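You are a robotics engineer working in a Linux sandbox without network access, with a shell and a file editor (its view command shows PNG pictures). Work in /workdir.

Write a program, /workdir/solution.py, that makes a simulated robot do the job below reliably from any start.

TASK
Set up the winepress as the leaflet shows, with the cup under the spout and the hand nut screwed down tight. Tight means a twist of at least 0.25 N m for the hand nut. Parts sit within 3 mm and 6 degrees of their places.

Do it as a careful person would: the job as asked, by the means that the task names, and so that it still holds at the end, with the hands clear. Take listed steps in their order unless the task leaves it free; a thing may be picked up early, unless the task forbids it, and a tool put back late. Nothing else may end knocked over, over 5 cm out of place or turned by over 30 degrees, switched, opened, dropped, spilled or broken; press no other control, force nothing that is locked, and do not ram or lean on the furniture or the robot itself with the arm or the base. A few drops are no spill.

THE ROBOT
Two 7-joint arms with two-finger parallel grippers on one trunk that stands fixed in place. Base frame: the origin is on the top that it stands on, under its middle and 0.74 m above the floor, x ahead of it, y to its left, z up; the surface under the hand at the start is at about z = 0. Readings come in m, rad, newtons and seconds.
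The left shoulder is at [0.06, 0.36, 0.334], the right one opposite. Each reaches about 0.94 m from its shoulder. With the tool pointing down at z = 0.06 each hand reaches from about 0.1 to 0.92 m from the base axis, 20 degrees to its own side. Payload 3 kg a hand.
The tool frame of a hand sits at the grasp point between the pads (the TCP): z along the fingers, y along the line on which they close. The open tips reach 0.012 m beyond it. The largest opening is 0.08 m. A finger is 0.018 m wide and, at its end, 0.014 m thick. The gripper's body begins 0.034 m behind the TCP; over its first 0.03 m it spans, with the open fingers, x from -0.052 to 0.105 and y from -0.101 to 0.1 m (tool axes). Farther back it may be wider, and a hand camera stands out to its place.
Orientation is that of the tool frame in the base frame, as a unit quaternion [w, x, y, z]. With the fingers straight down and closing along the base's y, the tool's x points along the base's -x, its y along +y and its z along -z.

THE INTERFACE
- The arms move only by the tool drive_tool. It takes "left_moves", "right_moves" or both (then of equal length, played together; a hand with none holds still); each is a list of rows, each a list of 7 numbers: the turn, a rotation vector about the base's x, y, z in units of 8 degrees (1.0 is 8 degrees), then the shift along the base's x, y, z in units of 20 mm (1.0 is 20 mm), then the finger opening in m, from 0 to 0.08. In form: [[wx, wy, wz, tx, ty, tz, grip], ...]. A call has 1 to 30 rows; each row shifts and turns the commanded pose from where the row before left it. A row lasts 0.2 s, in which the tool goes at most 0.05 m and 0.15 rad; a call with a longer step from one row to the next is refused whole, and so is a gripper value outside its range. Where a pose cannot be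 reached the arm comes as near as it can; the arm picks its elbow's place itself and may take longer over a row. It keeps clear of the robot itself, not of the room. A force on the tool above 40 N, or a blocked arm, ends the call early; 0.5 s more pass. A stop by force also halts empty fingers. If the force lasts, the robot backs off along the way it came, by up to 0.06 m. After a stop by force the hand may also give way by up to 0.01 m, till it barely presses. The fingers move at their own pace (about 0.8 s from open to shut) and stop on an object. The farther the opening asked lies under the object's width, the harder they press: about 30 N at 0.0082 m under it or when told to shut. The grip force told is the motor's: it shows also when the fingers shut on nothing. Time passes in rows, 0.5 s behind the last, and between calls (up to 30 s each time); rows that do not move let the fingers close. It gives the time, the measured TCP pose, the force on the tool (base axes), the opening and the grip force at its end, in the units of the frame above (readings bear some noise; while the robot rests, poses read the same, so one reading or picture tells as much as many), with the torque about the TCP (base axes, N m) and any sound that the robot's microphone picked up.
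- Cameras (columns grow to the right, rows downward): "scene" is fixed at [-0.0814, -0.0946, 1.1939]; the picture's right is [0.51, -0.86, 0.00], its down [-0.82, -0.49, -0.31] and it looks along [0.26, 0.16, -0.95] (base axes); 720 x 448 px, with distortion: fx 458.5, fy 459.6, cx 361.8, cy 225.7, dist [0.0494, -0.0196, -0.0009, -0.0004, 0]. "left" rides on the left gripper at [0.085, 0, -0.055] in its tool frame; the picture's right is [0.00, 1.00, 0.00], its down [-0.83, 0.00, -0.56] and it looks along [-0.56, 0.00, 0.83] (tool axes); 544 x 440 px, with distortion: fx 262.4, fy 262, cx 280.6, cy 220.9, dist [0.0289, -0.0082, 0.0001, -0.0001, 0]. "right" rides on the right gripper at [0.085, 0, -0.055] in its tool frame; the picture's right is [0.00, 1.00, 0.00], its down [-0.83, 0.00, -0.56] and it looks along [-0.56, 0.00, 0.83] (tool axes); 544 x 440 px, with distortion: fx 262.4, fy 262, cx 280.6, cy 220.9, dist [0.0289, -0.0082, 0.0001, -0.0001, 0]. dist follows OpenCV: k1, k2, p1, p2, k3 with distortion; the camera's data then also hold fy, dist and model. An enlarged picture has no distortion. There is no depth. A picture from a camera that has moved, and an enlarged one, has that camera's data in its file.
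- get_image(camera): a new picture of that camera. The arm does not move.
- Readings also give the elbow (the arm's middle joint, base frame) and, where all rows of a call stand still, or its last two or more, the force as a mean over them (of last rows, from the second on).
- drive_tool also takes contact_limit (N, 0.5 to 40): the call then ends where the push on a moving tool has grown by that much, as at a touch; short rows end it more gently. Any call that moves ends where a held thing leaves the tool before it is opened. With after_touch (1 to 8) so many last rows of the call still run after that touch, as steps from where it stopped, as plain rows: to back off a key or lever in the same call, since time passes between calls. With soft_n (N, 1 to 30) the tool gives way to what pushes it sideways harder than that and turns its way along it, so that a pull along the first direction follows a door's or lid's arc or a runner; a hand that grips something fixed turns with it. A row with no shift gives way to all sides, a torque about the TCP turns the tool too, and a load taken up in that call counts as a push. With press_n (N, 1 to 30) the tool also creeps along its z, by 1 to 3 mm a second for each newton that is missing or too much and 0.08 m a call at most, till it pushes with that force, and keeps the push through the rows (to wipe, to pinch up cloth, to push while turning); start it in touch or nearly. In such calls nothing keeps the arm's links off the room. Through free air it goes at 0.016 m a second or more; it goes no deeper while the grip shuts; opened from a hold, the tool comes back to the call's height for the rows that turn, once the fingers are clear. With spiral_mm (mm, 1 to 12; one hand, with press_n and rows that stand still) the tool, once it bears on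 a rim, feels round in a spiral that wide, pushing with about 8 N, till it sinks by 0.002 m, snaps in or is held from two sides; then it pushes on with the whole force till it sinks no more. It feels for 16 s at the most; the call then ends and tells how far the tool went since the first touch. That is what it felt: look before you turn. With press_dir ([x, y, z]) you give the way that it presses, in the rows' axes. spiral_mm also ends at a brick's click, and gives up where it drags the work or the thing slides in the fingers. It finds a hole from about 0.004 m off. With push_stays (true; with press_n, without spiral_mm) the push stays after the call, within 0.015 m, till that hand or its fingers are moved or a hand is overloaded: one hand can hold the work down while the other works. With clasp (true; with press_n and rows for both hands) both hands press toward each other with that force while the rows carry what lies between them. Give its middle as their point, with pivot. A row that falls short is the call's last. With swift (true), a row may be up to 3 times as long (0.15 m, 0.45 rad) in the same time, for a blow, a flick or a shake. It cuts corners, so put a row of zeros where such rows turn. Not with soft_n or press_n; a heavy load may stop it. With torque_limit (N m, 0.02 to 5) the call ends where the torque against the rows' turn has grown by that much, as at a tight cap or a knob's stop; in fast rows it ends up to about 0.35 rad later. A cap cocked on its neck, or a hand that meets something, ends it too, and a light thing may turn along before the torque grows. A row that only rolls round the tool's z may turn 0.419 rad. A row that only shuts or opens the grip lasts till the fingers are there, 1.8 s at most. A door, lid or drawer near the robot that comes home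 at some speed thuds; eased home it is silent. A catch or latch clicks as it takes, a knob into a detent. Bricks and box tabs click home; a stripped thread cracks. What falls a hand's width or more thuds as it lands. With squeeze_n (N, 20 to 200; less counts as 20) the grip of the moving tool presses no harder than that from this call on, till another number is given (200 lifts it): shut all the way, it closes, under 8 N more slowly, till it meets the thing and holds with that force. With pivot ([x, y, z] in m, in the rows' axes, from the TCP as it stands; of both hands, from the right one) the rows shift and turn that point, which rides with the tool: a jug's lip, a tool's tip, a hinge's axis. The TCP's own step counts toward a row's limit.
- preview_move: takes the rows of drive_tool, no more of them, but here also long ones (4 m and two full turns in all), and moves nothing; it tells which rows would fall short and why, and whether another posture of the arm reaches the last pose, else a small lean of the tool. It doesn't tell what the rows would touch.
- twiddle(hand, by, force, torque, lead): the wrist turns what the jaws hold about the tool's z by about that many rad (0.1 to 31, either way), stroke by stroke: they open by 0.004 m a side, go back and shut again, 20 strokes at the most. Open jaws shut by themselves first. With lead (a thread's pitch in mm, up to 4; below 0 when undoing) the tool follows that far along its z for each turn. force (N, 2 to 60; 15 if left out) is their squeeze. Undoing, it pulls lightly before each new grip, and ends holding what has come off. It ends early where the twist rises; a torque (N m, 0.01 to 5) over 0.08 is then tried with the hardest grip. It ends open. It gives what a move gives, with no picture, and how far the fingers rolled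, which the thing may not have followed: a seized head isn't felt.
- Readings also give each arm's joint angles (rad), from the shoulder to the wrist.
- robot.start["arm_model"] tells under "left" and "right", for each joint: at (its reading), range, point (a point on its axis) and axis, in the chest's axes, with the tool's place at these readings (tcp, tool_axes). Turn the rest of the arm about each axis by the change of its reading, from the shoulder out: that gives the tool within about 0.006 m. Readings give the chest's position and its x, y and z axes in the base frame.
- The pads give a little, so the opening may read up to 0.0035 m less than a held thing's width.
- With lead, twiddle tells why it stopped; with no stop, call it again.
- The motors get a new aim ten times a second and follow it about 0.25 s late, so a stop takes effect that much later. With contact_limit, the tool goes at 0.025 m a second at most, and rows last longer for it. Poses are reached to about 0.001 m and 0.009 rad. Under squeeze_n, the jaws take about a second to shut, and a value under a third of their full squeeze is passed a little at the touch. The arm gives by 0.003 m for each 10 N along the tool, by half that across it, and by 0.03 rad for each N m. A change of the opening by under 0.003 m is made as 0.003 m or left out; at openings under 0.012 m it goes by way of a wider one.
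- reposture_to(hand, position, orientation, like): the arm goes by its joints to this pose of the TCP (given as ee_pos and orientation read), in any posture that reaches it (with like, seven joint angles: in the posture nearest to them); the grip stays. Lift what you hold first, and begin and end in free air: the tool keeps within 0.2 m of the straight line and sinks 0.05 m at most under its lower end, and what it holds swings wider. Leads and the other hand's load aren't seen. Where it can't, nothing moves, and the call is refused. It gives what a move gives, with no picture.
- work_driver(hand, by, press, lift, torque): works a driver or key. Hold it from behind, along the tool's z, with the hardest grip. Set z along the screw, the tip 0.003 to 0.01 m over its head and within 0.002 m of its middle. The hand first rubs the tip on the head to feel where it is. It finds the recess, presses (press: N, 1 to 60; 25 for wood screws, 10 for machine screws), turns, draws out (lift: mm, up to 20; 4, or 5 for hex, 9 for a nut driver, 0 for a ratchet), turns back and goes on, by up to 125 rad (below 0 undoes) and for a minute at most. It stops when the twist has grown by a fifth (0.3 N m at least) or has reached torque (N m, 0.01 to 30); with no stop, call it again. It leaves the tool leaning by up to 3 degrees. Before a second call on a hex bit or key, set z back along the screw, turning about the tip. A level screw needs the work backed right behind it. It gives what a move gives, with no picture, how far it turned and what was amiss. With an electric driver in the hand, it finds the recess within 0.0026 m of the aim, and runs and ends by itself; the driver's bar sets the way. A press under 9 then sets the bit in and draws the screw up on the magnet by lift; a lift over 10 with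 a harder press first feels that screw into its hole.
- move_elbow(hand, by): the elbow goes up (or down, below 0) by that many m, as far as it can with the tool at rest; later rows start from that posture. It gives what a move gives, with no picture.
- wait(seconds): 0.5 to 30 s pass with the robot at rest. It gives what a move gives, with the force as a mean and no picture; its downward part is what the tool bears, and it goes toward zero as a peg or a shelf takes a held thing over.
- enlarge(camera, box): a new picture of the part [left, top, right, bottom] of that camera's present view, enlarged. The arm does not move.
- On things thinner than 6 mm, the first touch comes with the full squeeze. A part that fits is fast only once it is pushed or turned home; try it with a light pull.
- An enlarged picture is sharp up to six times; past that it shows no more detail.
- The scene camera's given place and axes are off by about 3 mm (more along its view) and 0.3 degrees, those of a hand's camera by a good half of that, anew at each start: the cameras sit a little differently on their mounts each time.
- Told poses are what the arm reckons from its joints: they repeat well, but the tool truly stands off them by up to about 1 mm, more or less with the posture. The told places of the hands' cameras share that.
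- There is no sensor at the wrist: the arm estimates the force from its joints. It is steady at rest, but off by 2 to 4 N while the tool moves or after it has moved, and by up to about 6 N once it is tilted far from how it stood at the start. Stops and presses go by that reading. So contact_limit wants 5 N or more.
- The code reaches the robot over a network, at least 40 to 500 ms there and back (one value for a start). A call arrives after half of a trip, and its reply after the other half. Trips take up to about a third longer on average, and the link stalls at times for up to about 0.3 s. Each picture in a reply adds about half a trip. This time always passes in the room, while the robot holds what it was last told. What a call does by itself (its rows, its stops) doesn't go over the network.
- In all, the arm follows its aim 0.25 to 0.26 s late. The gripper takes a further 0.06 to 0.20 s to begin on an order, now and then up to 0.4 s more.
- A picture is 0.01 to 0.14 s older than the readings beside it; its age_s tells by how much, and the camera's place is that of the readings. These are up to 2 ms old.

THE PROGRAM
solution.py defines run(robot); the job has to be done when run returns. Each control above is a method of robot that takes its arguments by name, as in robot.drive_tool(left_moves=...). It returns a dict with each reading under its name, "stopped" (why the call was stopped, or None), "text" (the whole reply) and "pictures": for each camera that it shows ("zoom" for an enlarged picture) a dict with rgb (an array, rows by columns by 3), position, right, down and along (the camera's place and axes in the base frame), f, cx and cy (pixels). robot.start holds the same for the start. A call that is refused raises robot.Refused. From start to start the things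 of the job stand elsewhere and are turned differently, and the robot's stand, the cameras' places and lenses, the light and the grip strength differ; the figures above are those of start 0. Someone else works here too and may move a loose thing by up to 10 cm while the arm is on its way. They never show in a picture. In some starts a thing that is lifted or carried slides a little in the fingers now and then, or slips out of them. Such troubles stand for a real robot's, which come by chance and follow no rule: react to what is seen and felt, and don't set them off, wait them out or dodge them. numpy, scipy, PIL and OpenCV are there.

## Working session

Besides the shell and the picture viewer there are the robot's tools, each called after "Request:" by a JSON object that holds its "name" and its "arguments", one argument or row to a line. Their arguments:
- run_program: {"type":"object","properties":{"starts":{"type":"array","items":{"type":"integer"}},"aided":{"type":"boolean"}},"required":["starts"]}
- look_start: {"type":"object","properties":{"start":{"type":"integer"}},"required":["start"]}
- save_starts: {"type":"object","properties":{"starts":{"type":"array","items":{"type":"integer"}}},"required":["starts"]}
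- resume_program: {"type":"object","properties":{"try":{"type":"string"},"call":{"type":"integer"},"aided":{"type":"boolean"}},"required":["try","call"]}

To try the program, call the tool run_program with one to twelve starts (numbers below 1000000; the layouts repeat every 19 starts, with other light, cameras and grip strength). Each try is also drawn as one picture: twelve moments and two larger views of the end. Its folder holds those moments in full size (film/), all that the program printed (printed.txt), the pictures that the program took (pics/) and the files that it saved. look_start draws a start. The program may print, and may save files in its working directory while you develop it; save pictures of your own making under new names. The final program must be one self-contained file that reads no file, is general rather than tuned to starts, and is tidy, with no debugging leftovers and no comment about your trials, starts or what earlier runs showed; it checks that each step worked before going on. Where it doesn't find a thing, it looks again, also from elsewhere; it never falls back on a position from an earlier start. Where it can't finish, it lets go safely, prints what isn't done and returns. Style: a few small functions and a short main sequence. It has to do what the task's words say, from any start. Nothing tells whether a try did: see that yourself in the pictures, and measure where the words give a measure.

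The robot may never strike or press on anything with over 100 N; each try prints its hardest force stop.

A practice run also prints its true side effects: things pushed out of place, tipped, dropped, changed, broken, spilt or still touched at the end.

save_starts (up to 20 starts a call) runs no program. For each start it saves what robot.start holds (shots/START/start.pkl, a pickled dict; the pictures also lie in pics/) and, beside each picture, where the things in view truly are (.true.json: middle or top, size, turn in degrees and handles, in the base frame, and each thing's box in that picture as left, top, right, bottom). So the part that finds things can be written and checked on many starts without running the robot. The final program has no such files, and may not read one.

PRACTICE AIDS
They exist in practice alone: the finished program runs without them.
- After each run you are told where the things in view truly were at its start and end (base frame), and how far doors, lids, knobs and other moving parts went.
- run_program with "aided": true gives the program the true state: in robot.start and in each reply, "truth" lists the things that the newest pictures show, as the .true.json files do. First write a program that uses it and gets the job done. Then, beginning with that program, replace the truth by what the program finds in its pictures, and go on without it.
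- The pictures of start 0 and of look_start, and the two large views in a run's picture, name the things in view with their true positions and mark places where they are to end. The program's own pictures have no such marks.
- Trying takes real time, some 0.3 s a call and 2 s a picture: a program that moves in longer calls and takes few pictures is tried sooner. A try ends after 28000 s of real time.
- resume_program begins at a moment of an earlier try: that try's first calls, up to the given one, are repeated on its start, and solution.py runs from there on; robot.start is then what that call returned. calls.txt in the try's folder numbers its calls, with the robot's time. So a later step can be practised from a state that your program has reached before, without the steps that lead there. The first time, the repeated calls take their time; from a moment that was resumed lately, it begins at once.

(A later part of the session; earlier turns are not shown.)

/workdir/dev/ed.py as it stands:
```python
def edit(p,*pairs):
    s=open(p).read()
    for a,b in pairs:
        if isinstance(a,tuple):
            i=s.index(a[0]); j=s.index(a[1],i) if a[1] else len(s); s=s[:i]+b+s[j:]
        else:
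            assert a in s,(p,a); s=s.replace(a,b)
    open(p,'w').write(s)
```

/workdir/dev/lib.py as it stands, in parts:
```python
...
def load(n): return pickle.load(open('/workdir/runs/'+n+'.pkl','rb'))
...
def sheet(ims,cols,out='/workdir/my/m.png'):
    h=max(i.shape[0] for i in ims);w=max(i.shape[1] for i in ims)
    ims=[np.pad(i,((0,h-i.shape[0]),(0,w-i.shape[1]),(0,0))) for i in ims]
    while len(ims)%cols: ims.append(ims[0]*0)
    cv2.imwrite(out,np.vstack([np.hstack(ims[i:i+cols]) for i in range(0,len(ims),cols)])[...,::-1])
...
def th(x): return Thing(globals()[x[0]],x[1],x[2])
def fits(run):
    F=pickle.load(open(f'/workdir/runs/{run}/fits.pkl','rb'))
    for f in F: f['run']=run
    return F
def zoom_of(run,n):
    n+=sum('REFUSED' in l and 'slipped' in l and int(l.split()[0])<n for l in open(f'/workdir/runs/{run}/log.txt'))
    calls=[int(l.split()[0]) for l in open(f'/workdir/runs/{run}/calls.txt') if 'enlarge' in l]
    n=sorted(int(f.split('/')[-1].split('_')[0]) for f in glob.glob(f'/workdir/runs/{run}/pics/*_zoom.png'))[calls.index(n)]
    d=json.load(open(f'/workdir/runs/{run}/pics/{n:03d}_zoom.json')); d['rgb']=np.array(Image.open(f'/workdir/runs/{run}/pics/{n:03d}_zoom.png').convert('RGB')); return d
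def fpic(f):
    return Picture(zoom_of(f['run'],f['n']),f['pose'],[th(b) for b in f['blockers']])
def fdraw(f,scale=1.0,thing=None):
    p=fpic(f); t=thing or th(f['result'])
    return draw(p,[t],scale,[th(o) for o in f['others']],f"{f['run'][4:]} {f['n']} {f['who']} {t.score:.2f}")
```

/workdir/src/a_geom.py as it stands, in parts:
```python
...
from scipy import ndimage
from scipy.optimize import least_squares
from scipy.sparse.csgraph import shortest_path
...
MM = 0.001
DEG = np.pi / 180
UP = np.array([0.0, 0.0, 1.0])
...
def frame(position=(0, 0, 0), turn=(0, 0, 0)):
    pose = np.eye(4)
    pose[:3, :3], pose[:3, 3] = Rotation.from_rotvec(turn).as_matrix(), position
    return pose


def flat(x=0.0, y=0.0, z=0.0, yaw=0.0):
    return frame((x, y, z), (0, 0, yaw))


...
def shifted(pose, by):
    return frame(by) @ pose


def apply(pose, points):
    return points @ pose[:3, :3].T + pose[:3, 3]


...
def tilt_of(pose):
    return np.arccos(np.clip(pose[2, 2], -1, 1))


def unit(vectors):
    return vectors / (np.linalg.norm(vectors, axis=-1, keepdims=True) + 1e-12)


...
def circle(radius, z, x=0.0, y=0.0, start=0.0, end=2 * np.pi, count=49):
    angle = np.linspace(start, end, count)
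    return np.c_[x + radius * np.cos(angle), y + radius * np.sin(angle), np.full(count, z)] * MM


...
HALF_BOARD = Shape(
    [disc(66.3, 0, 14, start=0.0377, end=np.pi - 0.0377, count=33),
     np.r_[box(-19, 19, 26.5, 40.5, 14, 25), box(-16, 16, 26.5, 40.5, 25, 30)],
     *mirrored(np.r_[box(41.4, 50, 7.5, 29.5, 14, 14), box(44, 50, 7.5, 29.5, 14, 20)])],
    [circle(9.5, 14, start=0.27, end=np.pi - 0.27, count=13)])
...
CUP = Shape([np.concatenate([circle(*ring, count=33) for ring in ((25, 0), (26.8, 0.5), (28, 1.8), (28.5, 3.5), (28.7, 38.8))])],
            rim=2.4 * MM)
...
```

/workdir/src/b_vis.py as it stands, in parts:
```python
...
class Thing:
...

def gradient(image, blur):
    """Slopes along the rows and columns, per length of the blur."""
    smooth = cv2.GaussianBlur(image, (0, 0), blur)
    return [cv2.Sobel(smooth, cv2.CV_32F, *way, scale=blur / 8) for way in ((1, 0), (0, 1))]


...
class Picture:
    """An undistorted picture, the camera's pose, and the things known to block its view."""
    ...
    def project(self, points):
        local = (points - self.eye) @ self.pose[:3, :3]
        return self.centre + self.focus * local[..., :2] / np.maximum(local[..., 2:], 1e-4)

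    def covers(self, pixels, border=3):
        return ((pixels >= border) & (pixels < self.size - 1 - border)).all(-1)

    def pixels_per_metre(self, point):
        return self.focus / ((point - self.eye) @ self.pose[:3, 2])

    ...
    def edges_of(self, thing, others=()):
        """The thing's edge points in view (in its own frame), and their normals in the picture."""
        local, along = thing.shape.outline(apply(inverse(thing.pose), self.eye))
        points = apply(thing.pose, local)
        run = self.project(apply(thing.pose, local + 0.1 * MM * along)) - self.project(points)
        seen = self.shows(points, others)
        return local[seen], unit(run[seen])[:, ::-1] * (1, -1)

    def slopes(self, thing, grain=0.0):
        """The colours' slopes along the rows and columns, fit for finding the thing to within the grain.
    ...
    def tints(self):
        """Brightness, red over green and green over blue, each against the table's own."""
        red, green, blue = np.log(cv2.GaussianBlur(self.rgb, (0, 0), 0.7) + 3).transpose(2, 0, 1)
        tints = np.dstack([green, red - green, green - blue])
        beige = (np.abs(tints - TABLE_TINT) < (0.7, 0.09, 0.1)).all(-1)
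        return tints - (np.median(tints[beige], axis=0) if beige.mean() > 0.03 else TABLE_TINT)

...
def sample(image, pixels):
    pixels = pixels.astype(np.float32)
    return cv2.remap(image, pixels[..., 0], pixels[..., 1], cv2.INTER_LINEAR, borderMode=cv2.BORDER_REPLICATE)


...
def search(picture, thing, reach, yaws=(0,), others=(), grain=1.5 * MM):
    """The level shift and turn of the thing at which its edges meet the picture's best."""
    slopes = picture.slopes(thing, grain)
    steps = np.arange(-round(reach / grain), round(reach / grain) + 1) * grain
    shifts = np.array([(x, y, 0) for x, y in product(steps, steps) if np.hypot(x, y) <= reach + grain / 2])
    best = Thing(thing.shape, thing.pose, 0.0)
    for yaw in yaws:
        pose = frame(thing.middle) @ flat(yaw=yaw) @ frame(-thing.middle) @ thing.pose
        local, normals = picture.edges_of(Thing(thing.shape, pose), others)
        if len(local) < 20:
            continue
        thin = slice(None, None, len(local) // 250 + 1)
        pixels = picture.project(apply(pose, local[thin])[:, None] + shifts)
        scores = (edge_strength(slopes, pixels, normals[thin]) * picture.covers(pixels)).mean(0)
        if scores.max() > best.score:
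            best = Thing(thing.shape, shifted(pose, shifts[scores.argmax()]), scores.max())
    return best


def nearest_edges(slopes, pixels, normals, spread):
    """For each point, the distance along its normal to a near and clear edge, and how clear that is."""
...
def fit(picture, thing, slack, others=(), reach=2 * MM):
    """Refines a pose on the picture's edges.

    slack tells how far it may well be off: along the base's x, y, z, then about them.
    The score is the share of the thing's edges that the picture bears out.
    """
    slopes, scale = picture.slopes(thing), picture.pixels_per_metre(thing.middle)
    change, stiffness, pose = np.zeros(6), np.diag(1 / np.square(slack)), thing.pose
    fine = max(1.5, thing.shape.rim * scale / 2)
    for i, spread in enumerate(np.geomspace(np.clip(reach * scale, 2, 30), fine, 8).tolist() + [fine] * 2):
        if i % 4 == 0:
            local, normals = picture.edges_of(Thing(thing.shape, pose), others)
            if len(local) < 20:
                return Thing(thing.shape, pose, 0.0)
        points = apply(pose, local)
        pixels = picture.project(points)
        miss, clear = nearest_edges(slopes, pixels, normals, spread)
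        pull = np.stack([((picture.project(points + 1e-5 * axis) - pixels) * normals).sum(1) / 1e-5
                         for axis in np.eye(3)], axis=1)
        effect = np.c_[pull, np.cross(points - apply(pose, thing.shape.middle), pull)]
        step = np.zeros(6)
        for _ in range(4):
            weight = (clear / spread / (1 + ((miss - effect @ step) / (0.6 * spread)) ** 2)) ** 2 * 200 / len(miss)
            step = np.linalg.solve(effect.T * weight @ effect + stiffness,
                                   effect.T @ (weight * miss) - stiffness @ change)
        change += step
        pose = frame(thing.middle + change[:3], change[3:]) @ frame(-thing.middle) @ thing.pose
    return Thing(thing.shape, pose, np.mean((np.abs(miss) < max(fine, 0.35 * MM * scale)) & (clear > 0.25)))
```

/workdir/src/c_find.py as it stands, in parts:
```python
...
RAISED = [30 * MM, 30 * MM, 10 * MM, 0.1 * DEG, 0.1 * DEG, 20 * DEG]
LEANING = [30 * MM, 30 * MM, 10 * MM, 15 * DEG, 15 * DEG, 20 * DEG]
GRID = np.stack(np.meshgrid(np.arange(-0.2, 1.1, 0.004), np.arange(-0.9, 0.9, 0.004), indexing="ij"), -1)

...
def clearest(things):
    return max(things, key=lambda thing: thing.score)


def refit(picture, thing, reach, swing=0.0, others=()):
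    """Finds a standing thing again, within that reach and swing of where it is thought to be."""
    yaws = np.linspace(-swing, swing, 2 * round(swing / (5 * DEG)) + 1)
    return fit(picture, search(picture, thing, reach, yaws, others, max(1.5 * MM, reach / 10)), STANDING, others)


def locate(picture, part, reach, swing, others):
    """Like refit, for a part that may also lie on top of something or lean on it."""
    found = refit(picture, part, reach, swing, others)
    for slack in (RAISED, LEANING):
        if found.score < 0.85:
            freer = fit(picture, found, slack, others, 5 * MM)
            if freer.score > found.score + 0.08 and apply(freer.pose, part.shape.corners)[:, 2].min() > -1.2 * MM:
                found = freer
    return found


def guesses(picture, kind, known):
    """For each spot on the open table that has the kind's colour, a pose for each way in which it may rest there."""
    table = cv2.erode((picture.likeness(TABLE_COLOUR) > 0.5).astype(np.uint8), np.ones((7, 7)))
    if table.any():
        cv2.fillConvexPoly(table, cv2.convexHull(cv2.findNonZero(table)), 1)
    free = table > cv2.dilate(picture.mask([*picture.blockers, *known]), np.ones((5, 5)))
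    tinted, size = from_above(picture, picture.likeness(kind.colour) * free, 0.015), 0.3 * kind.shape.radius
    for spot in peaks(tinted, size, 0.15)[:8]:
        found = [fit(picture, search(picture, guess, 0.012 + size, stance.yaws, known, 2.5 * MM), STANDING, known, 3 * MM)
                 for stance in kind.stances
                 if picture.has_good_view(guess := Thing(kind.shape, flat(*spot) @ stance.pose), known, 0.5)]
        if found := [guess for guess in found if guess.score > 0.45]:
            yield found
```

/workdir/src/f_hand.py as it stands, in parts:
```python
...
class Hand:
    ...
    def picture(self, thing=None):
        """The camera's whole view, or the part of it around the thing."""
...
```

```bash
cd /workdir && cp -r src src_019 && python - <<'EOF'
exec(open('dev/ed.py').read())
edit('src/c_find.py',(('def locate(','def guesses('),'''def above_table(picture, thing):
    """The thing, drawn along the line of sight as far as it reaches into the table."""
    sight, sunk = picture.eye - thing.middle, max(0, -apply(thing.pose, thing.shape.corners)[:, 2].min())
    return Thing(thing.shape, shifted(thing.pose, sight * sunk / sight[2]), thing.score * (sunk < 8 * MM))


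def locate(picture, part, reach, swing, others):
    """Like refit, for a part that may also lie on top of something or lean on it."""
    found = level = refit(picture, part, reach, swing, others)
    for slack, tilt in [(RAISED, (0, 0, 0)), *((LEANING, tilt) for tilt in TILTS)]:
        if found.score < 0.85:
            guess = above_table(picture, Thing(part.shape, turned(level, tilt)))
            freer = above_table(picture, fit(picture, guess, slack, others, 5 * MM))
            if freer.score > max(found.score + 0.08, 0.7):
                found = freer
    return found


'''),
('GRID = np.stack','TILTS = [(0, 0, 0), *unit(circle(1, 0, count=7)[1:]) * 18 * DEG]\nGRID = np.stack'))
edit('src/b_vis.py',('''def gradient(image''','''def turned(thing, turn, shift=0):
    """The thing's pose after a turn about its middle, and a shift."""
    return frame(thing.middle + shift, turn) @ frame(-thing.middle) @ thing.pose


def gradient(image'''),
('pose = frame(thing.middle) @ flat(yaw=yaw) @ frame(-thing.middle) @ thing.pose','pose = turned(thing, yaw * UP)'),
('pose = frame(thing.middle + change[:3], change[3:]) @ frame(-thing.middle) @ thing.pose','pose = turned(thing, change[3:], change[:3])'))
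EOF
cat > dev/t33.py <<'EOF'
exec(open('dev/lib.py').read())
TN={'HALF_BOARD':'half board','BLOCK':'notched block','PLATE':'pressure plate','WASHER':'thick washer','NUT':'hand nut','CUP':'enamel cup'}
cases=pickle.load(open('dev/cases.pkl','rb'))
G={}
for f in cases: G.setdefault((f['run'],f['n']),[]).append(f)
keys=sorted(G)[int(sys.argv[1])::2]
out=[]
for k in keys:
    fs=G[k]; f=fs[0]
    if max(x['result'][2] for x in fs)>=0.85:
        p=None; r=th(max(fs,key=lambda x:x['result'][2])['result']); t0=time.time(); s0=r.score
    else:
        p=fpic(f); t0=time.time(); s0=max(x['result'][2] for x in fs)
        r=clearest(locate(p,th(x['result']),2*MM,0,[th(o) for o in x['others']]) for x in fs)
    c=[x for x in f['truth'] if x['name']==TN[f['result'][0]]]
    m=apply(r.pose,np.array([0,0.0345,0.015])) if r.shape is HALF_BOARD else r.middle
    x=min(c,key=lambda x:np.linalg.norm(m-x['centre'])) if c else None
    out.append(dict(key=k,who=f['who'],name=f['result'][0],s0=s0,score=r.score,pose=r.pose,d=np.linalg.norm(m-x['centre']) if x else 9,tilt=tilt_of(r.pose)/DEG,ttilt=x['tilt'] if x else -1,dt=time.time()-t0,dz=(m-x['centre'])[2] if x else 0))
pickle.dump(out,open(f'/tmp/o{sys.argv[1]}.pkl','wb'))
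EOF
cat > dev/t33b.py <<'EOF'
import pickle,numpy as np
O=sorted(pickle.load(open('/tmp/o0.pkl','rb'))+pickle.load(open('/tmp/o1.pkl','rb')),key=lambda o:o['key'])
print(len(O),'time max',max(o['dt'] for o in O))
def pr(o): print(o['key'][0][:3],o['key'][0][9:],o['key'][1],o['who'],o['name'],'%.2f>%.2f d%.0f dz%.1f tilt %.0f/%.0f'%(o['s0'],o['score'],o['d']*1000,o['dz']*1000,o['tilt'],o['ttilt']))
print('false'); [pr(o) for o in O if o['d']>0.015 and o['score']>0.6]
print('wrong tilt'); [pr(o) for o in O if o['d']<=0.015 and o['score']>0.55 and abs(o['tilt']-o['ttilt'])>4]
print('missed'); [pr(o) for o in O if o['d']<=0.015 and o['score']<0.72]
EOF
export OMP_NUM_THREADS=1 OPENBLAS_NUM_THREADS=1; time (python dev/t33.py 0 & python dev/t33.py 1; wait); python dev/t33b.py
```

```text
765 time max 1.305607795715332
false
017 8 72 scan CUP 0.53>0.72 d440 dz10.2 tilt 95/0
019 38 76 scan CUP 0.92>0.92 d9000 dz0.0 tilt 0/-1
019 38 84 pick CUP 0.88>0.88 d9000 dz0.0 tilt 0/-1
019 38 171 pick CUP 0.60>0.98 d9000 dz0.0 tilt 0/-1
019 42 306 scan BLOCK 0.67>0.67 d303 dz0.0 tilt 0/0
019 42 408 scan BLOCK 0.61>0.61 d277 dz37.0 tilt 90/0
019 42 438 scan BLOCK 0.66>0.67 d307 dz-0.0 tilt 0/0
019 42 554 scan BLOCK 0.63>0.74 d300 dz15.7 tilt 19/0
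019 47 107 scan CUP 0.59>0.82 d617 dz0.6 tilt 105/151
019 47 214 scan CUP 0.49>0.72 d397 dz2.1 tilt 90/151
019 52 397 pick BLOCK 0.63>1.00 d9000 dz0.0 tilt 0/-1
019 52 461 pick BLOCK 0.82>0.91 d9000 dz0.0 tilt 0/-1
019 55 596 scan NUT 0.64>0.65 d9000 dz0.0 tilt 0/-1
019 55 600 scan NUT 0.65>0.86 d9000 dz0.0 tilt 0/-1
019 55 617 scan NUT 0.77>0.77 d9000 dz0.0 tilt 0/-1
019 55 622 pick NUT 0.41>0.79 d9000 dz0.0 tilt 0/-1
019 55 628 scan NUT 0.62>0.63 d9000 dz0.0 tilt 0/-1
019 55 632 scan NUT 0.65>0.65 d9000 dz0.0 tilt 0/-1
019 55 649 scan NUT 0.80>0.80 d9000 dz0.0 tilt 0/-1
019 55 653 pick NUT 0.27>0.87 d9000 dz0.0 tilt 0/-1
019 55 659 scan NUT 0.63>0.62 d9000 dz0.0 tilt 0/-1
019 55 663 scan NUT 0.64>0.64 d9000 dz0.0 tilt 0/-1
019 55 680 scan NUT 0.78>0.78 d9000 dz0.0 tilt 0/-1
019 55 685 pick NUT 0.55>0.85 d9000 dz0.0 tilt 0/-1
wrong tilt
019 42 248 scan BLOCK 0.57>0.81 d4 dz-1.5 tilt 87/82
019 42 492 scan BLOCK 0.84>0.84 d2 dz-0.1 tilt 0/180
019 42 593 pick BLOCK 0.90>0.90 d3 dz-0.1 tilt 0/180
019 47 80 scan CUP 0.69>0.82 d12 dz-11.4 tilt 3/151
019 47 81 scan CUP 0.57>0.74 d9 dz-6.8 tilt 7/151
019 47 86 scan CUP 0.53>0.78 d3 dz0.6 tilt 24/151
019 47 92 scan CUP 0.56>0.77 d10 dz-8.4 tilt 10/151
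019 47 93 scan CUP 0.62>0.72 d7 dz-3.8 tilt 11/151
019 47 99 scan CUP 0.59>0.75 d1 dz0.1 tilt 72/151
019 47 109 scan CUP 0.75>0.86 d7 dz-6.5 tilt 16/151
019 47 114 scan CUP 0.63>0.75 d1 dz0.5 tilt 69/151
019 47 118 scan CUP 0.62>0.76 d2 dz-1.6 tilt 96/151
019 47 145 scan CUP 0.58>0.83 d8 dz-7.6 tilt 13/151
019 47 152 pick CUP 0.73>0.90 d4 dz-2.3 tilt 26/151
019 47 160 scan CUP 0.68>0.79 d3 dz-2.1 tilt 31/151
019 47 161 scan CUP 0.60>0.73 d12 dz-10.3 tilt 6/151
019 47 166 scan CUP 0.46>0.76 d4 dz1.4 tilt 24/151
019 47 172 scan CUP 0.57>0.79 d10 dz-8.3 tilt 11/151
019 47 173 scan CUP 0.65>0.71 d8 dz-6.4 tilt 5/151
019 47 190 scan CUP 0.79>0.79 d13 dz-12.6 tilt 0/151
019 47 195 scan CUP 0.62>0.81 d4 dz-3.0 tilt 27/151
019 47 199 scan CUP 0.64>0.76 d2 dz-1.6 tilt 96/151
019 47 227 scan CUP 0.60>0.81 d3 dz-0.5 tilt 26/151
019 47 234 scan CUP 0.60>0.76 d7 dz-7.2 tilt 14/151
019 47 241 scan CUP 0.84>0.83 d13 dz-12.6 tilt 0/151
019 47 242 scan CUP 0.51>0.80 d3 dz-2.2 tilt 31/151
019 47 246 pick CUP 0.63>0.73 d5 dz-4.2 tilt 16/151
019 52 514 pick BLOCK 0.77>0.90 d2 dz0.7 tilt 0/180
019 52 596 scan WASHER 0.96>0.96 d3 dz-1.5 tilt 0/5
019 52 613 scan WASHER 0.96>0.96 d2 dz-1.5 tilt 0/6
019 55 246 scan BLOCK 0.94>0.94 d1 dz-0.0 tilt 0/180
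019 55 252 pick BLOCK 0.93>0.93 d2 dz-0.2 tilt 0/180
019 55 384 pick BLOCK 0.87>0.87 d1 dz-0.2 tilt 0/180
missed
019 40 162 scan HALF_BOARD 0.53>0.53 d10 dz-10.0 tilt 0/21
019 40 290 scan HALF_BOARD 0.53>0.54 d10 dz-10.0 tilt 0/21
019 47 93 scan CUP 0.62>0.72 d7 dz-3.8 tilt 11/151
019 47 144 scan CUP 0.46>0.46 d5 dz-3.3 tilt 90/151
019 47 173 scan CUP 0.65>0.71 d8 dz-6.4 tilt 5/151
real	1m12.307s
user	2m17.063s
sys	0m5.624s
```

```bash
cd /workdir && cat > dev/t34.py <<'EOF'
exec(open('dev/lib.py').read())
cases=pickle.load(open('dev/cases.pkl','rb'))
O={o['key']:o for o in pickle.load(open('/tmp/o0.pkl','rb'))+pickle.load(open('/tmp/o1.pkl','rb'))}
ims=[]
for a in sys.argv[1:]:
    r,n=a.split(':'); k=(r[:4]+'start'+r[4:],int(n)); f=next(f for f in cases if (f['run'],f['n'])==k); o=O[k]
    ims.append(fdraw(f,0.7,Thing(globals()[o['name']],o['pose'],o['score'])))
sheet(ims,4)
EOF
python dev/t34.py 019_42:306 019_42:408 019_42:554 017_8:72 019_47:107 019_47:109 019_38:76 019_38:171 019_55:600 019_55:617 019_55:653 019_55:685
```

```text
(no output)
```

View /workdir/my/m.png

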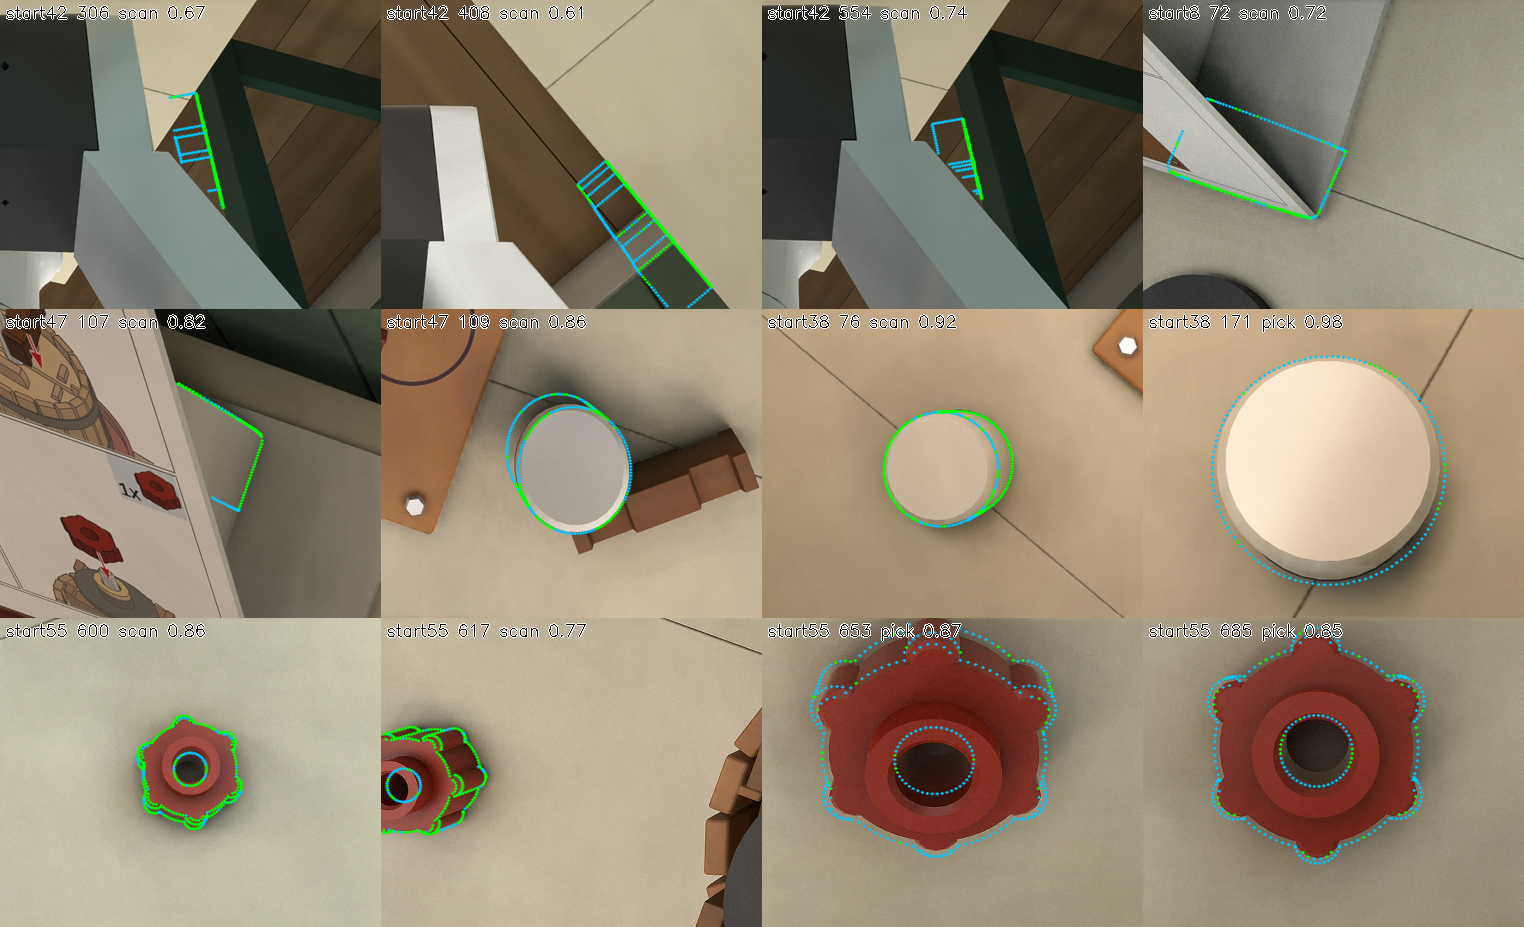

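```bash
cd /workdir && python - <<'EOF'
exec(open('dev/ed.py').read())
edit('src/b_vis.py',(('''    return Thing(thing.shape, pose, np.mean((np.abs(miss)''',None),'''    met = (np.abs(miss) < max(fine, 0.35 * MM * scale)) & (clear > 0.25)
    if thing.shape.rim:
        blue = nearest_edges([slope * np.float32([1, 0, 0, 0]) for slope in slopes], pixels, normals, fine)[1] > 0.25
        met &= blue == (local[:, 2] > thing.shape.corners[:, 2].max() - MM)
    weakest = eigh(normals.T * met @ normals, normals.T @ normals + 1e-6 * np.eye(2), eigvals_only=True)[0]
    return Thing(thing.shape, pose, min(met.mean(), weakest + 0.3))
'''),
("The score is the share of the thing's edges that the picture bears out.","The score is the share of the thing's edges that the picture bears out; less if those all run one way."))
edit('src/a_geom.py',('from scipy.optimize','from scipy.linalg import eigh\nfrom scipy.optimize'))
EOF
cat > dev/t35.py <<'EOF'
exec(open('dev/lib.py').read())
out=[]
for run in sorted(d.split('/')[-1] for d in glob.glob('runs/01[78]_start*'))[int(sys.argv[1])::2]:
    last=None
    for f in fits(run):
        if f['result'][2]<0.45 or not f['n']: continue
        if last is None or last[0]!=f['n']: last=(f['n'],zoom_of(run,f['n']))
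        p=Picture(last[1],f['pose'],[th(b) for b in f['blockers']])
        r=fit(p,th(f['thing']),f['slack'],[th(o) for o in f['others']],f['reach'])
        out.append((run,f['n'],f['who'],f['result'][0],f['result'][2],r.score))
pickle.dump(out,open(f'/tmp/p{sys.argv[1]}.pkl','wb'))
EOF
export OMP_NUM_THREADS=1 OPENBLAS_NUM_THREADS=1; time (python dev/t35.py 0 & python dev/t35.py 1; wait); python - <<'EOF'
import pickle,numpy as np
O=pickle.load(open('/tmp/p0.pkl','rb'))+pickle.load(open('/tmp/p1.pkl','rb'))
B={}
for r,n,w,k,a,b in O:
    x=B.setdefault((w,k,r,n),[0,0]); x[0]=max(x[0],a); x[1]=max(x[1],b)
for wk in sorted({k[:2] for k in B}):
    v=np.array([x for k,x in B.items() if k[:2]==wk]); print(wk,len(v),'old',np.percentile(v[:,0],[0,10,50]).round(2),'new',np.percentile(v[:,1],[0,10,50]).round(2),'changed',(v[:,0]-v[:,1]>0.03).sum())
EOF
```

```text
Traceback (most recent call last):
  File "/workdir/dev/t35.py", line 9, in <module>
    r=fit(p,th(f['thing']),f['slack'],[th(o) for o in f['others']],f['reach'])
  File "/workdir/src/b_vis.py", line 203, in fit
    blue = nearest_edges([slope * np.float32([1, 0, 0, 0]) for slope in slopes], pixels, normals, fine)[1] > 0.25
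                          ~~~~~~^~~~~~~~~~~~~~~~~~~~~~~~~~
ValueError: operands could not be broadcast together with shapes (442,544,5) (4,) 
Traceback (most recent call last):
  File "/workdir/dev/t35.py", line 9, in <module>
    r=fit(p,th(f['thing']),f['slack'],[th(o) for o in f['others']],f['reach'])
  File "/workdir/src/b_vis.py", line 203, in fit
    blue = nearest_edges([slope * np.float32([1, 0, 0, 0]) for slope in slopes], pixels, normals, fine)[1] > 0.25
                          ~~~~~~^~~~~~~~~~~~~~~~~~~~~~~~~~
ValueError: operands could not be broadcast together with shapes (442,544,5) (4,) 

real	0m3.418s
user	0m6.022s
sys	0m0.308s
Traceback (most recent call last):
  File "<stdin>", line 2, in <module>
FileNotFoundError: [Errno 2] No such file or directory: '/tmp/p0.pkl'
```

```bash
cd /workdir && sed -i 's/\[slope \* np.float32(\[1, 0, 0, 0\]) for slope in slopes\]/[slope[..., :2] for slope in slopes]/' src/b_vis.py && cat > dev/t35b.py <<'EOF'
import pickle,numpy as np
O=pickle.load(open('/tmp/p0.pkl','rb'))+pickle.load(open('/tmp/p1.pkl','rb'))
B={}
for r,n,w,k,a,b in O:
    x=B.setdefault((w,k,r,n),[0,0]); x[0]=max(x[0],a); x[1]=max(x[1],b)
for wk in sorted({k[:2] for k in B}):
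    v=np.array([x for k,x in B.items() if k[:2]==wk]); print(wk,len(v),'old',np.percentile(v[:,0],[0,10,50]).round(2),'new',np.percentile(v[:,1],[0,10,50]).round(2),'changed',(v[:,0]-v[:,1]>0.03).sum())
EOF
export OMP_NUM_THREADS=1 OPENBLAS_NUM_THREADS=1; time (python dev/t35.py 0 & python dev/t35.py 1; wait); python dev/t35b.py
```

```text
('check_seat', 'BLOCK') 72 old [0.82 0.86 0.92] new [0.82 0.86 0.92] changed 0
('check_seat', 'CUP') 36 old [0.82 0.88 0.95] new [0.54 0.57 0.67] changed 21
('check_seat', 'HALF_BOARD') 36 old [0.92 0.93 0.96] new [0.92 0.93 0.96] changed 0
('check_seat', 'NUT') 18 old [0.93 0.94 0.97] new [0.93 0.94 0.97] changed 0
('check_seat', 'PLATE') 18 old [0.8  0.83 0.86] new [0.8  0.83 0.86] changed 0
('check_seat', 'WASHER') 18 old [0.95 0.97 0.99] new [0.95 0.97 0.99] changed 0
('look_at_load', 'BLOCK') 300 old [0.73 0.83 0.9 ] new [0.73 0.83 0.9 ] changed 0
('look_at_load', 'CUP') 92 old [0.84 0.99 1.  ] new [0.63 0.68 1.  ] changed 12
('look_at_load', 'HALF_BOARD') 196 old [0.77 0.87 0.91] new [0.77 0.87 0.91] changed 0
('look_at_load', 'NUT') 79 old [0.91 0.94 0.96] new [0.91 0.94 0.96] changed 0
('look_at_load', 'PLATE') 77 old [0.82 0.85 0.89] new [0.82 0.85 0.89] changed 0
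('look_at_load', 'WASHER') 67 old [0.95 0.97 0.99] new [0.95 0.97 0.99] changed 0
('look_at_press', 'PRESS') 584 old [0.63 0.73 0.79] new [0.63 0.73 0.79] changed 0
('pick', 'BLOCK') 76 old [0.87 0.9  0.96] new [0.87 0.9  0.96] changed 0
('pick', 'CUP') 19 old [0.95 1.   1.  ] new [0.65 0.66 0.68] changed 14
('pick', 'HALF_BOARD') 54 old [0.86 0.88 0.92] new [0.86 0.88 0.92] changed 0
('pick', 'NUT') 21 old [0.9  0.93 0.95] new [0.9  0.93 0.95] changed 0
('pick', 'PLATE') 19 old [0.8  0.86 0.93] new [0.8  0.86 0.93] changed 0
('pick', 'WASHER') 18 old [0.95 0.98 0.99] new [0.95 0.98 0.99] changed 0
('scan', 'BLOCK') 78 old [0.82 0.85 0.92] new [0.82 0.85 0.92] changed 0
('scan', 'CUP') 28 old [0.45 0.47 0.94] new [0.19 0.24 0.56] changed 26
('scan', 'HALF_BOARD') 50 old [0.81 0.86 0.9 ] new [0.81 0.86 0.9 ] changed 0
('scan', 'NUT') 19 old [0.9  0.92 0.94] new [0.9  0.92 0.94] changed 0
('scan', 'PLATE') 22 old [0.91 0.92 0.93] new [0.91 0.92 0.93] changed 0
('scan', 'WASHER') 19 old [0.85 0.85 0.9 ] new [0.85 0.85 0.9 ] changed 0
('sightings_of_press', 'PRESS') 144 old [0.74 0.78 0.82] new [0.74 0.78 0.82] changed 0
('tighten', 'NUT') 36 old [0.9  0.94 0.96] new [0.9  0.94 0.96] changed 0
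real	2m0.473s
user	3m29.518s
sys	0m10.701s
```

```bash
cd /workdir && cat > dev/t36.py <<'EOF'
exec(open('dev/lib.py').read())
ims=[]
for run in ('018_start19','018_start24'):
  seen=set()
  for f in fits(run):
    if f['result'][0]=='CUP' and f['result'][2]>0.8 and f['who'] not in seen:
        seen.add(f['who'])
        p=fpic(f); t=th(f['result']); sl=p.slopes(t); l,n=p.edges_of(t,[th(o) for o in f['others']]); px=p.project(apply(t.pose,l))
        fine=max(1.5,t.shape.rim*p.pixels_per_metre(t.middle)/2)
        b=nearest_edges([s[...,:2] for s in sl],px,n,fine)[1]; rim=l[:,2]>0.0378
        print(f['who'],rim.sum(),(~rim).sum(),np.percentile(b[rim],[0,10,50]).round(2),np.percentile(b[~rim],[50,90,100]).round(2) if (~rim).any() else '')
        im=p.rgb.astype(np.uint8).copy()
        for (u,v),x,r in zip(px,b,rim): cv2.circle(im,(int(u),int(v)),2,(0,255,0) if (x>0.25)==r else (255,0,0),-1)
        ims.append(cv2.resize(im,None,fx=.7,fy=.7))
sheet(ims,4)
EOF
python dev/t36.py
```

```text
scan 130 108 [0.95 0.96 0.97] [0.73 0.97 0.97]
pick 130 70 [0.96 0.96 0.97] [0.98 0.98 0.98]
look_at_load 122 0 [0.9  0.94 0.96] 
check_seat 110 50 [0.71 0.95 0.97] [0.98 0.98 0.98]
scan 66 108 [0.95 0.97 0.98] [0.69 0.84 0.97]
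pick 128 0 [0.96 0.97 0.97] 
look_at_load 125 70 [0.92 0.94 0.96] [0.98 0.98 0.98]
check_seat 109 0 [0.84 0.96 0.97] 
```

View /workdir/my/m.png

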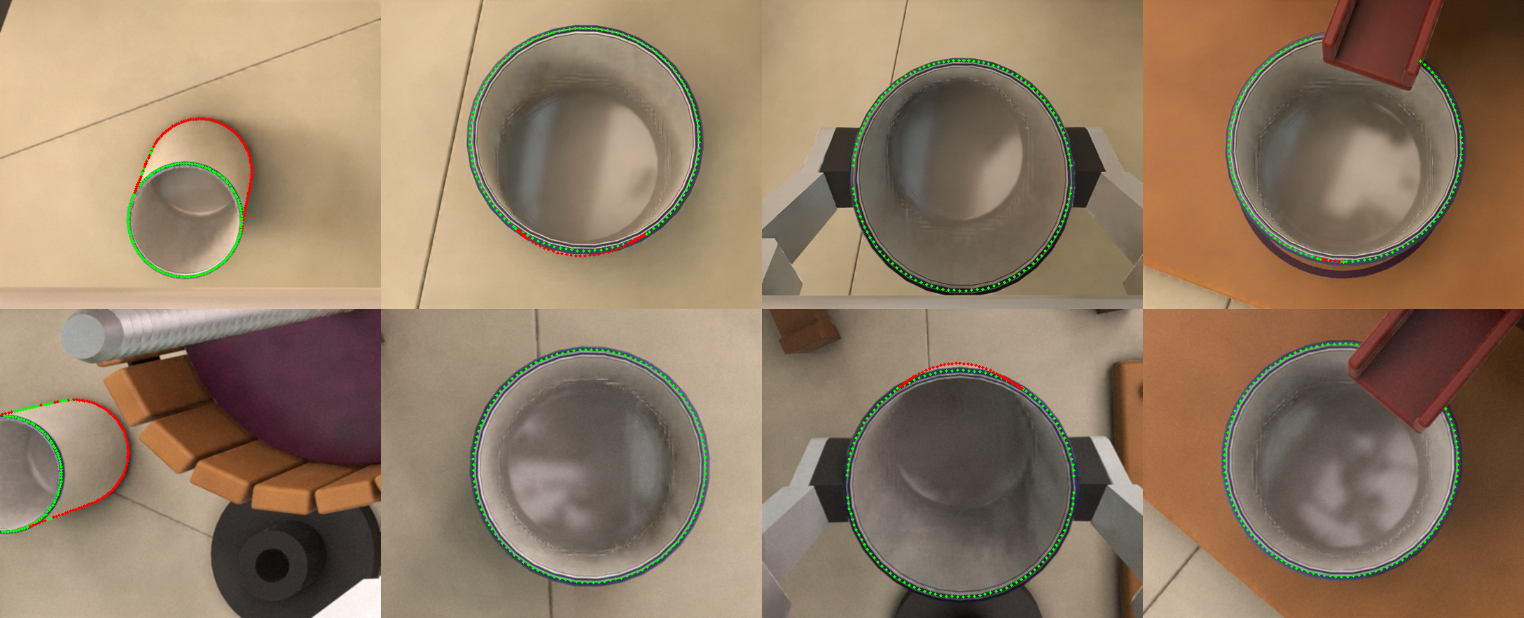

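```bash
cd /workdir && python - <<'EOF'
exec(open('dev/ed.py').read())
edit('src/b_vis.py',(('''    if thing.shape.rim:
        blue = nearest''','    weakest'),''))
edit('src/c_find.py',('def locate(','''def by_its_rim(picture, cup):
    """The cup's outline is the same from both ends; the blue rim tells which end faces the camera."""
    rim = circle(28, 38)
    near, far = sorted((cup.pose, cup.pose @ frame(2 * CUP.middle, (np.pi, 0, 0))),
                       key=lambda pose: np.linalg.norm(apply(pose, rim).mean(0) - picture.eye))
    pixels = picture.project(apply(near, rim))
    redness = sample(picture.tints[..., 1:].sum(-1), pixels[None, picture.covers(pixels, -np.inf)])
    cup.red=np.percentile(redness, [10,25,50])
    return cup, near, far


def locate('''))
EOF
cat > dev/t37.py <<'EOF'
exec(open('dev/lib.py').read())
cases=pickle.load(open('dev/cases.pkl','rb'))
O={o['key']:o for o in pickle.load(open('/tmp/o0.pkl','rb'))+pickle.load(open('/tmp/o1.pkl','rb'))}
for k,o in sorted(O.items()):
    if o['name']=='CUP' and o['score']>0.68:
        f=next(f for f in cases if (f['run'],f['n'])==k); p=fpic(f)
        c,n,fa=by_its_rim(p,Thing(CUP,o['pose'],o['score']))
        print(k[0][:3],k[0][9:],k[1],o['who'],'%.2f'%o['score'],int(o['tilt']),o['ttilt'],c.red.round(2),end=' | ')
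EOF
python dev/t37.py
```

```text
017 10 49 scan 0.97 0 0 [-1.12 -0.97 -0.38] | 017 10 61 pick 1.00 0 0 [-0.35 -0.29 -0.26] | 017 12 52 scan 0.96 0 0 [-1.06 -0.88 -0.45] | 017 12 56 pick 1.00 0 0 [-0.36 -0.31 -0.27] | 017 13 56 scan 0.95 0 0 [-0.87 -0.75 -0.38] | 017 13 61 pick 1.00 0 0 [-0.43 -0.36 -0.29] | 017 3 54 scan 0.94 0 0 [-0.37 -0.34 -0.29] | 017 3 61 pick 1.00 0 0 [-0.38 -0.35 -0.34] | 017 8 55 scan 0.96 0 0 [-0.88 -0.68 -0.42] | 017 8 61 pick 1.00 0 0 [-0.69 -0.63 -0.5 ] | 017 8 71 scan 1.00 0 0 [-0.4  -0.35 -0.34] | 017 8 72 scan 0.72 94 0 [-0.12 -0.1  -0.09] | 017 8 80 pick 1.00 0 0 [-0.65 -0.59 -0.42] | 017 9 64 scan 0.95 0 0 [-0.58 -0.45 -0.3 ] | 017 9 70 pick 1.00 0 0 [-0.41 -0.36 -0.28] | 018 19 48 scan 0.97 0 0 [-0.87 -0.72 -0.38] | 018 19 58 pick 0.95 0 0 [-0.43 -0.37 -0.3 ] | 018 20 54 scan 0.94 0 0 [-0.66 -0.55 -0.38] | 018 20 59 pick 1.00 0 0 [-0.51 -0.42 -0.29] | 018 21 47 scan 0.87 0 0 [-0.93 -0.8  -0.31] | 018 21 59 pick 1.00 0 0 [-0.39 -0.32 -0.28] | 018 23 57 scan 0.96 0 0 [-1.02 -0.9  -0.45] | 018 23 63 pick 1.00 0 0 [-0.39 -0.35 -0.3 ] | 018 24 49 scan 0.96 0 0 [-0.98 -0.89 -0.33] | 018 24 62 pick 1.00 0 0 [-0.46 -0.45 -0.44] | 018 25 55 scan 0.96 0 0 [-0.9  -0.74 -0.4 ] | 018 25 61 pick 1.00 0 0 [-0.52 -0.33 -0.26] | 018 26 55 scan 0.93 0 0 [-0.69 -0.57 -0.37] | 018 26 61 pick 1.00 0 0 [-0.46 -0.37 -0.28] | 018 30 57 scan 1.00 0 0 [-0.35 -0.34 -0.32] | 018 30 61 pick 1.00 0 0 [-0.47 -0.37 -0.27] | 018 33 49 scan 0.97 0 0 [-0.99 -0.47 -0.16] | 018 33 61 pick 1.00 0 0 [-0.71 -0.59 -0.41] | 018 34 56 scan 0.96 0 0 [-0.68 -0.57 -0.34] | 018 34 59 pick 1.00 0 0 [-0.4  -0.28 -0.24] | 018 35 55 scan 0.93 0 0 [-0.64 -0.53 -0.4 ] | 018 35 62 scan 0.91 0 0 [-0.48 -0.42 -0.4 ] | 018 35 68 pick 1.00 0 0 [-0.65 -0.46 -0.39] | 018 36 62 scan 0.94 0 0 [-0.62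 -0.51 -0.4 ] | 018 36 68 pick 1.00 0 0 [-0.52 -0.4  -0.33] | 019 38 48 scan 0.96 0 0 [-0.94 -0.81 -0.39] | 019 38 60 pick 1.00 0 0 [-0.45 -0.34 -0.28] | 019 38 76 scan 0.92 0 -1 [-0.11 -0.09 -0.06] | 019 38 84 pick 0.88 0 -1 [-0.09 -0.05 -0.02] | 019 38 171 pick 0.98 0 -1 [-0.15 -0.03 -0.02] | 019 40 52 scan 0.97 0 0 [-1.04 -0.96 -0.4 ] | 019 40 64 pick 1.00 0 0 [-0.71 -0.63 -0.43] | 019 40 80 scan 1.00 0 0 [-0.39 -0.36 -0.33] | 019 40 88 pick 1.00 0 0 [-0.58 -0.53 -0.41] | 019 42 56 scan 0.96 0 0 [-0.95 -0.81 -0.42] | 019 42 62 pick 1.00 0 0 [-0.54 -0.44 -0.32] | 019 42 78 scan 1.00 0 0 [-0.4  -0.38 -0.35] | 019 42 85 pick 1.00 0 0 [-0.48 -0.36 -0.31] | 019 47 59 scan 0.95 0 0 [-0.61 -0.5  -0.3 ] | 019 47 65 pick 1.00 0 0 [-0.35 -0.33 -0.27] | 019 47 80 scan 0.82 2 151 [-0.12 -0.1  -0.08] | 019 47 81 scan 0.74 7 151 [-0.15 -0.14 -0.13] | 019 47 86 scan 0.78 24 151 [-0.14 -0.11 -0.06] | 019 47 92 scan 0.77 10 151 [-0.13 -0.12 -0.11] | 019 47 93 scan 0.72 11 151 [-0.19 -0.13 -0.12] | 019 47 99 scan 0.75 71 151 [-0.25 -0.15 -0.12] | 019 47 107 scan 0.82 104 151 [-0.02 -0.01  0.03] | 019 47 109 scan 0.86 15 151 [-0.11 -0.07 -0.05] | 019 47 114 scan 0.75 68 151 [-0.23 -0.14 -0.12] | 019 47 118 scan 0.76 95 151 [-0.25 -0.22 -0.15] | 019 47 145 scan 0.83 12 151 [-0.12 -0.1  -0.09] | 019 47 152 pick 0.90 25 151 [-0.16 -0.13 -0.06] | 019 47 160 scan 0.79 30 151 [-0.13 -0.12 -0.08] | 019 47 161 scan 0.73 5 151 [-0.18 -0.14 -0.13] | 019 47 166 scan 0.76 24 151 [-0.14 -0.11 -0.05] | 019 47 172 scan 0.79 10 151 [-0.13 -0.11 -0.1 ] | 019 47 173 scan 0.71 4 151 [-0.19 -0.14 -0.12] | 019 47 190 scan 0.79 0 151 [-0.13 -0.12 -0.1 ] | 019 47 195 scan 0.81 26 151 [-0.11 -0.1  -0.09] | 019 47 199 scan 0.76 95 151 [-0.26 -0.22 -0.15] | 019 47 214 scan 0.72 89 151 [-0.02 -0.02 -0.01] | 019 47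 227 scan 0.81 26 151 [-0.11 -0.1  -0.08] | 019 47 234 scan 0.76 13 151 [-0.14 -0.13 -0.11] | 019 47 241 scan 0.83 0 151 [-0.11 -0.1  -0.08] | 019 47 242 scan 0.80 30 151 [-0.13 -0.11 -0.07] | 019 47 246 pick 0.73 16 151 [-0.15 -0.14 -0.1 ] | 019 47 257 scan 0.87 89 88 [-0.15 -0.13 -0.1 ] | 019 52 54 scan 0.96 0 0 [-0.96 -0.38 -0.15] | 019 52 72 scan 0.87 0 0 [-0.33 -0.32 -0.29] | 019 52 78 pick 0.86 0 0 [-0.35 -0.27 -0.21] | 019 52 92 scan 0.94 0 0 [-0.38 -0.36 -0.33] | 019 52 96 pick 0.94 0 0 [-0.34 -0.3  -0.23] | 019 55 62 scan 0.90 0 0 [-0.86 -0.7  -0.5 ] | 019 55 67 pick 1.00 0 0 [-0.49 -0.44 -0.35] | 019 55 82 scan 1.00 0 0 [-0.49 -0.47 -0.45] | 019 55 86 pick 1.00 0 0 [-0.92 -0.86 -0.76] | 
```

```bash
cd /workdir && python - <<'EOF'
exec(open('dev/ed.py').read())
edit('src/c_find.py',(('def by_its_rim(','def locate('),'''def by_its_rim(picture, cup):
    """The cup's outline is the same from both ends; the blue rim tells which end faces the camera."""
    band = np.array([circle(radius, 38.8) for radius in np.arange(27, 30.5, 0.5)])
    near, far = sorted((cup.pose, cup.pose @ frame(2 * CUP.middle, (np.pi, 0, 0))),
                       key=lambda pose: np.linalg.norm(apply(pose, band).mean((0, 1)) - picture.eye))
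    blueness = -sample(picture.tints[..., 1:].sum(-1), picture.project(apply(near, band))).min(0)
    cup.red=np.percentile(blueness, [50,70,90])
    return cup, near, far


'''))
EOF
cat > dev/t37.py <<'EOF'
exec(open('dev/lib.py').read())
cases=pickle.load(open('dev/cases.pkl','rb'))
O={o['key']:o for o in pickle.load(open('/tmp/o0.pkl','rb'))+pickle.load(open('/tmp/o1.pkl','rb'))}
A=[];B=[]
for k,o in sorted(O.items()):
    if o['name']=='CUP' and o['score']>0.68:
        f=next(f for f in cases if (f['run'],f['n'])==k); p=fpic(f)
        c,n,fa=by_its_rim(p,Thing(CUP,o['pose'],o['score']))
        (A if o['ttilt']==0 and o['d']<0.015 else B).append(c.red)
        if o['ttilt']==88 or (o['ttilt']==0 and c.red[1]<0.5): print(k,o['tilt'],o['ttilt'],c.red)
print(np.percentile(A,[0,5,50],axis=0)); print(np.percentile(B,[50,90,100],axis=0))
EOF
python dev/t37.py
```

```text
('017_start12', 56) 0.010739783913374195 0 [0.4329 0.4883 0.6096]
('017_start3', 54) 0.008154215284873046 0 [0.3773 0.4211 0.4677]
('017_start8', 72) 94.85388864041471 0 [0.0977 0.1117 0.1675]
('017_start9', 70) 0.007849928231012061 0 [0.4256 0.4607 0.4987]
('018_start30', 57) 0.0017856714081830238 0 [0.446  0.4827 0.5278]
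('019_start47', 257) 89.99786203508123 88 [0.0864 0.1281 0.1465]
('019_start52', 72) 0.01735590171987749 0 [0.3916 0.4354 0.4736]
('019_start52', 96) 0.015992237280950047 0 [0.4274 0.4773 0.5808]
[[0.1457 0.4211 0.4677]
 [0.3909 0.4765 0.5264]
 [0.5514 0.7041 0.8008]]
[[0.1133 0.1304 0.1446]
 [0.1375 0.278  0.4561]
 [0.1586 0.5259 0.8437]]
```

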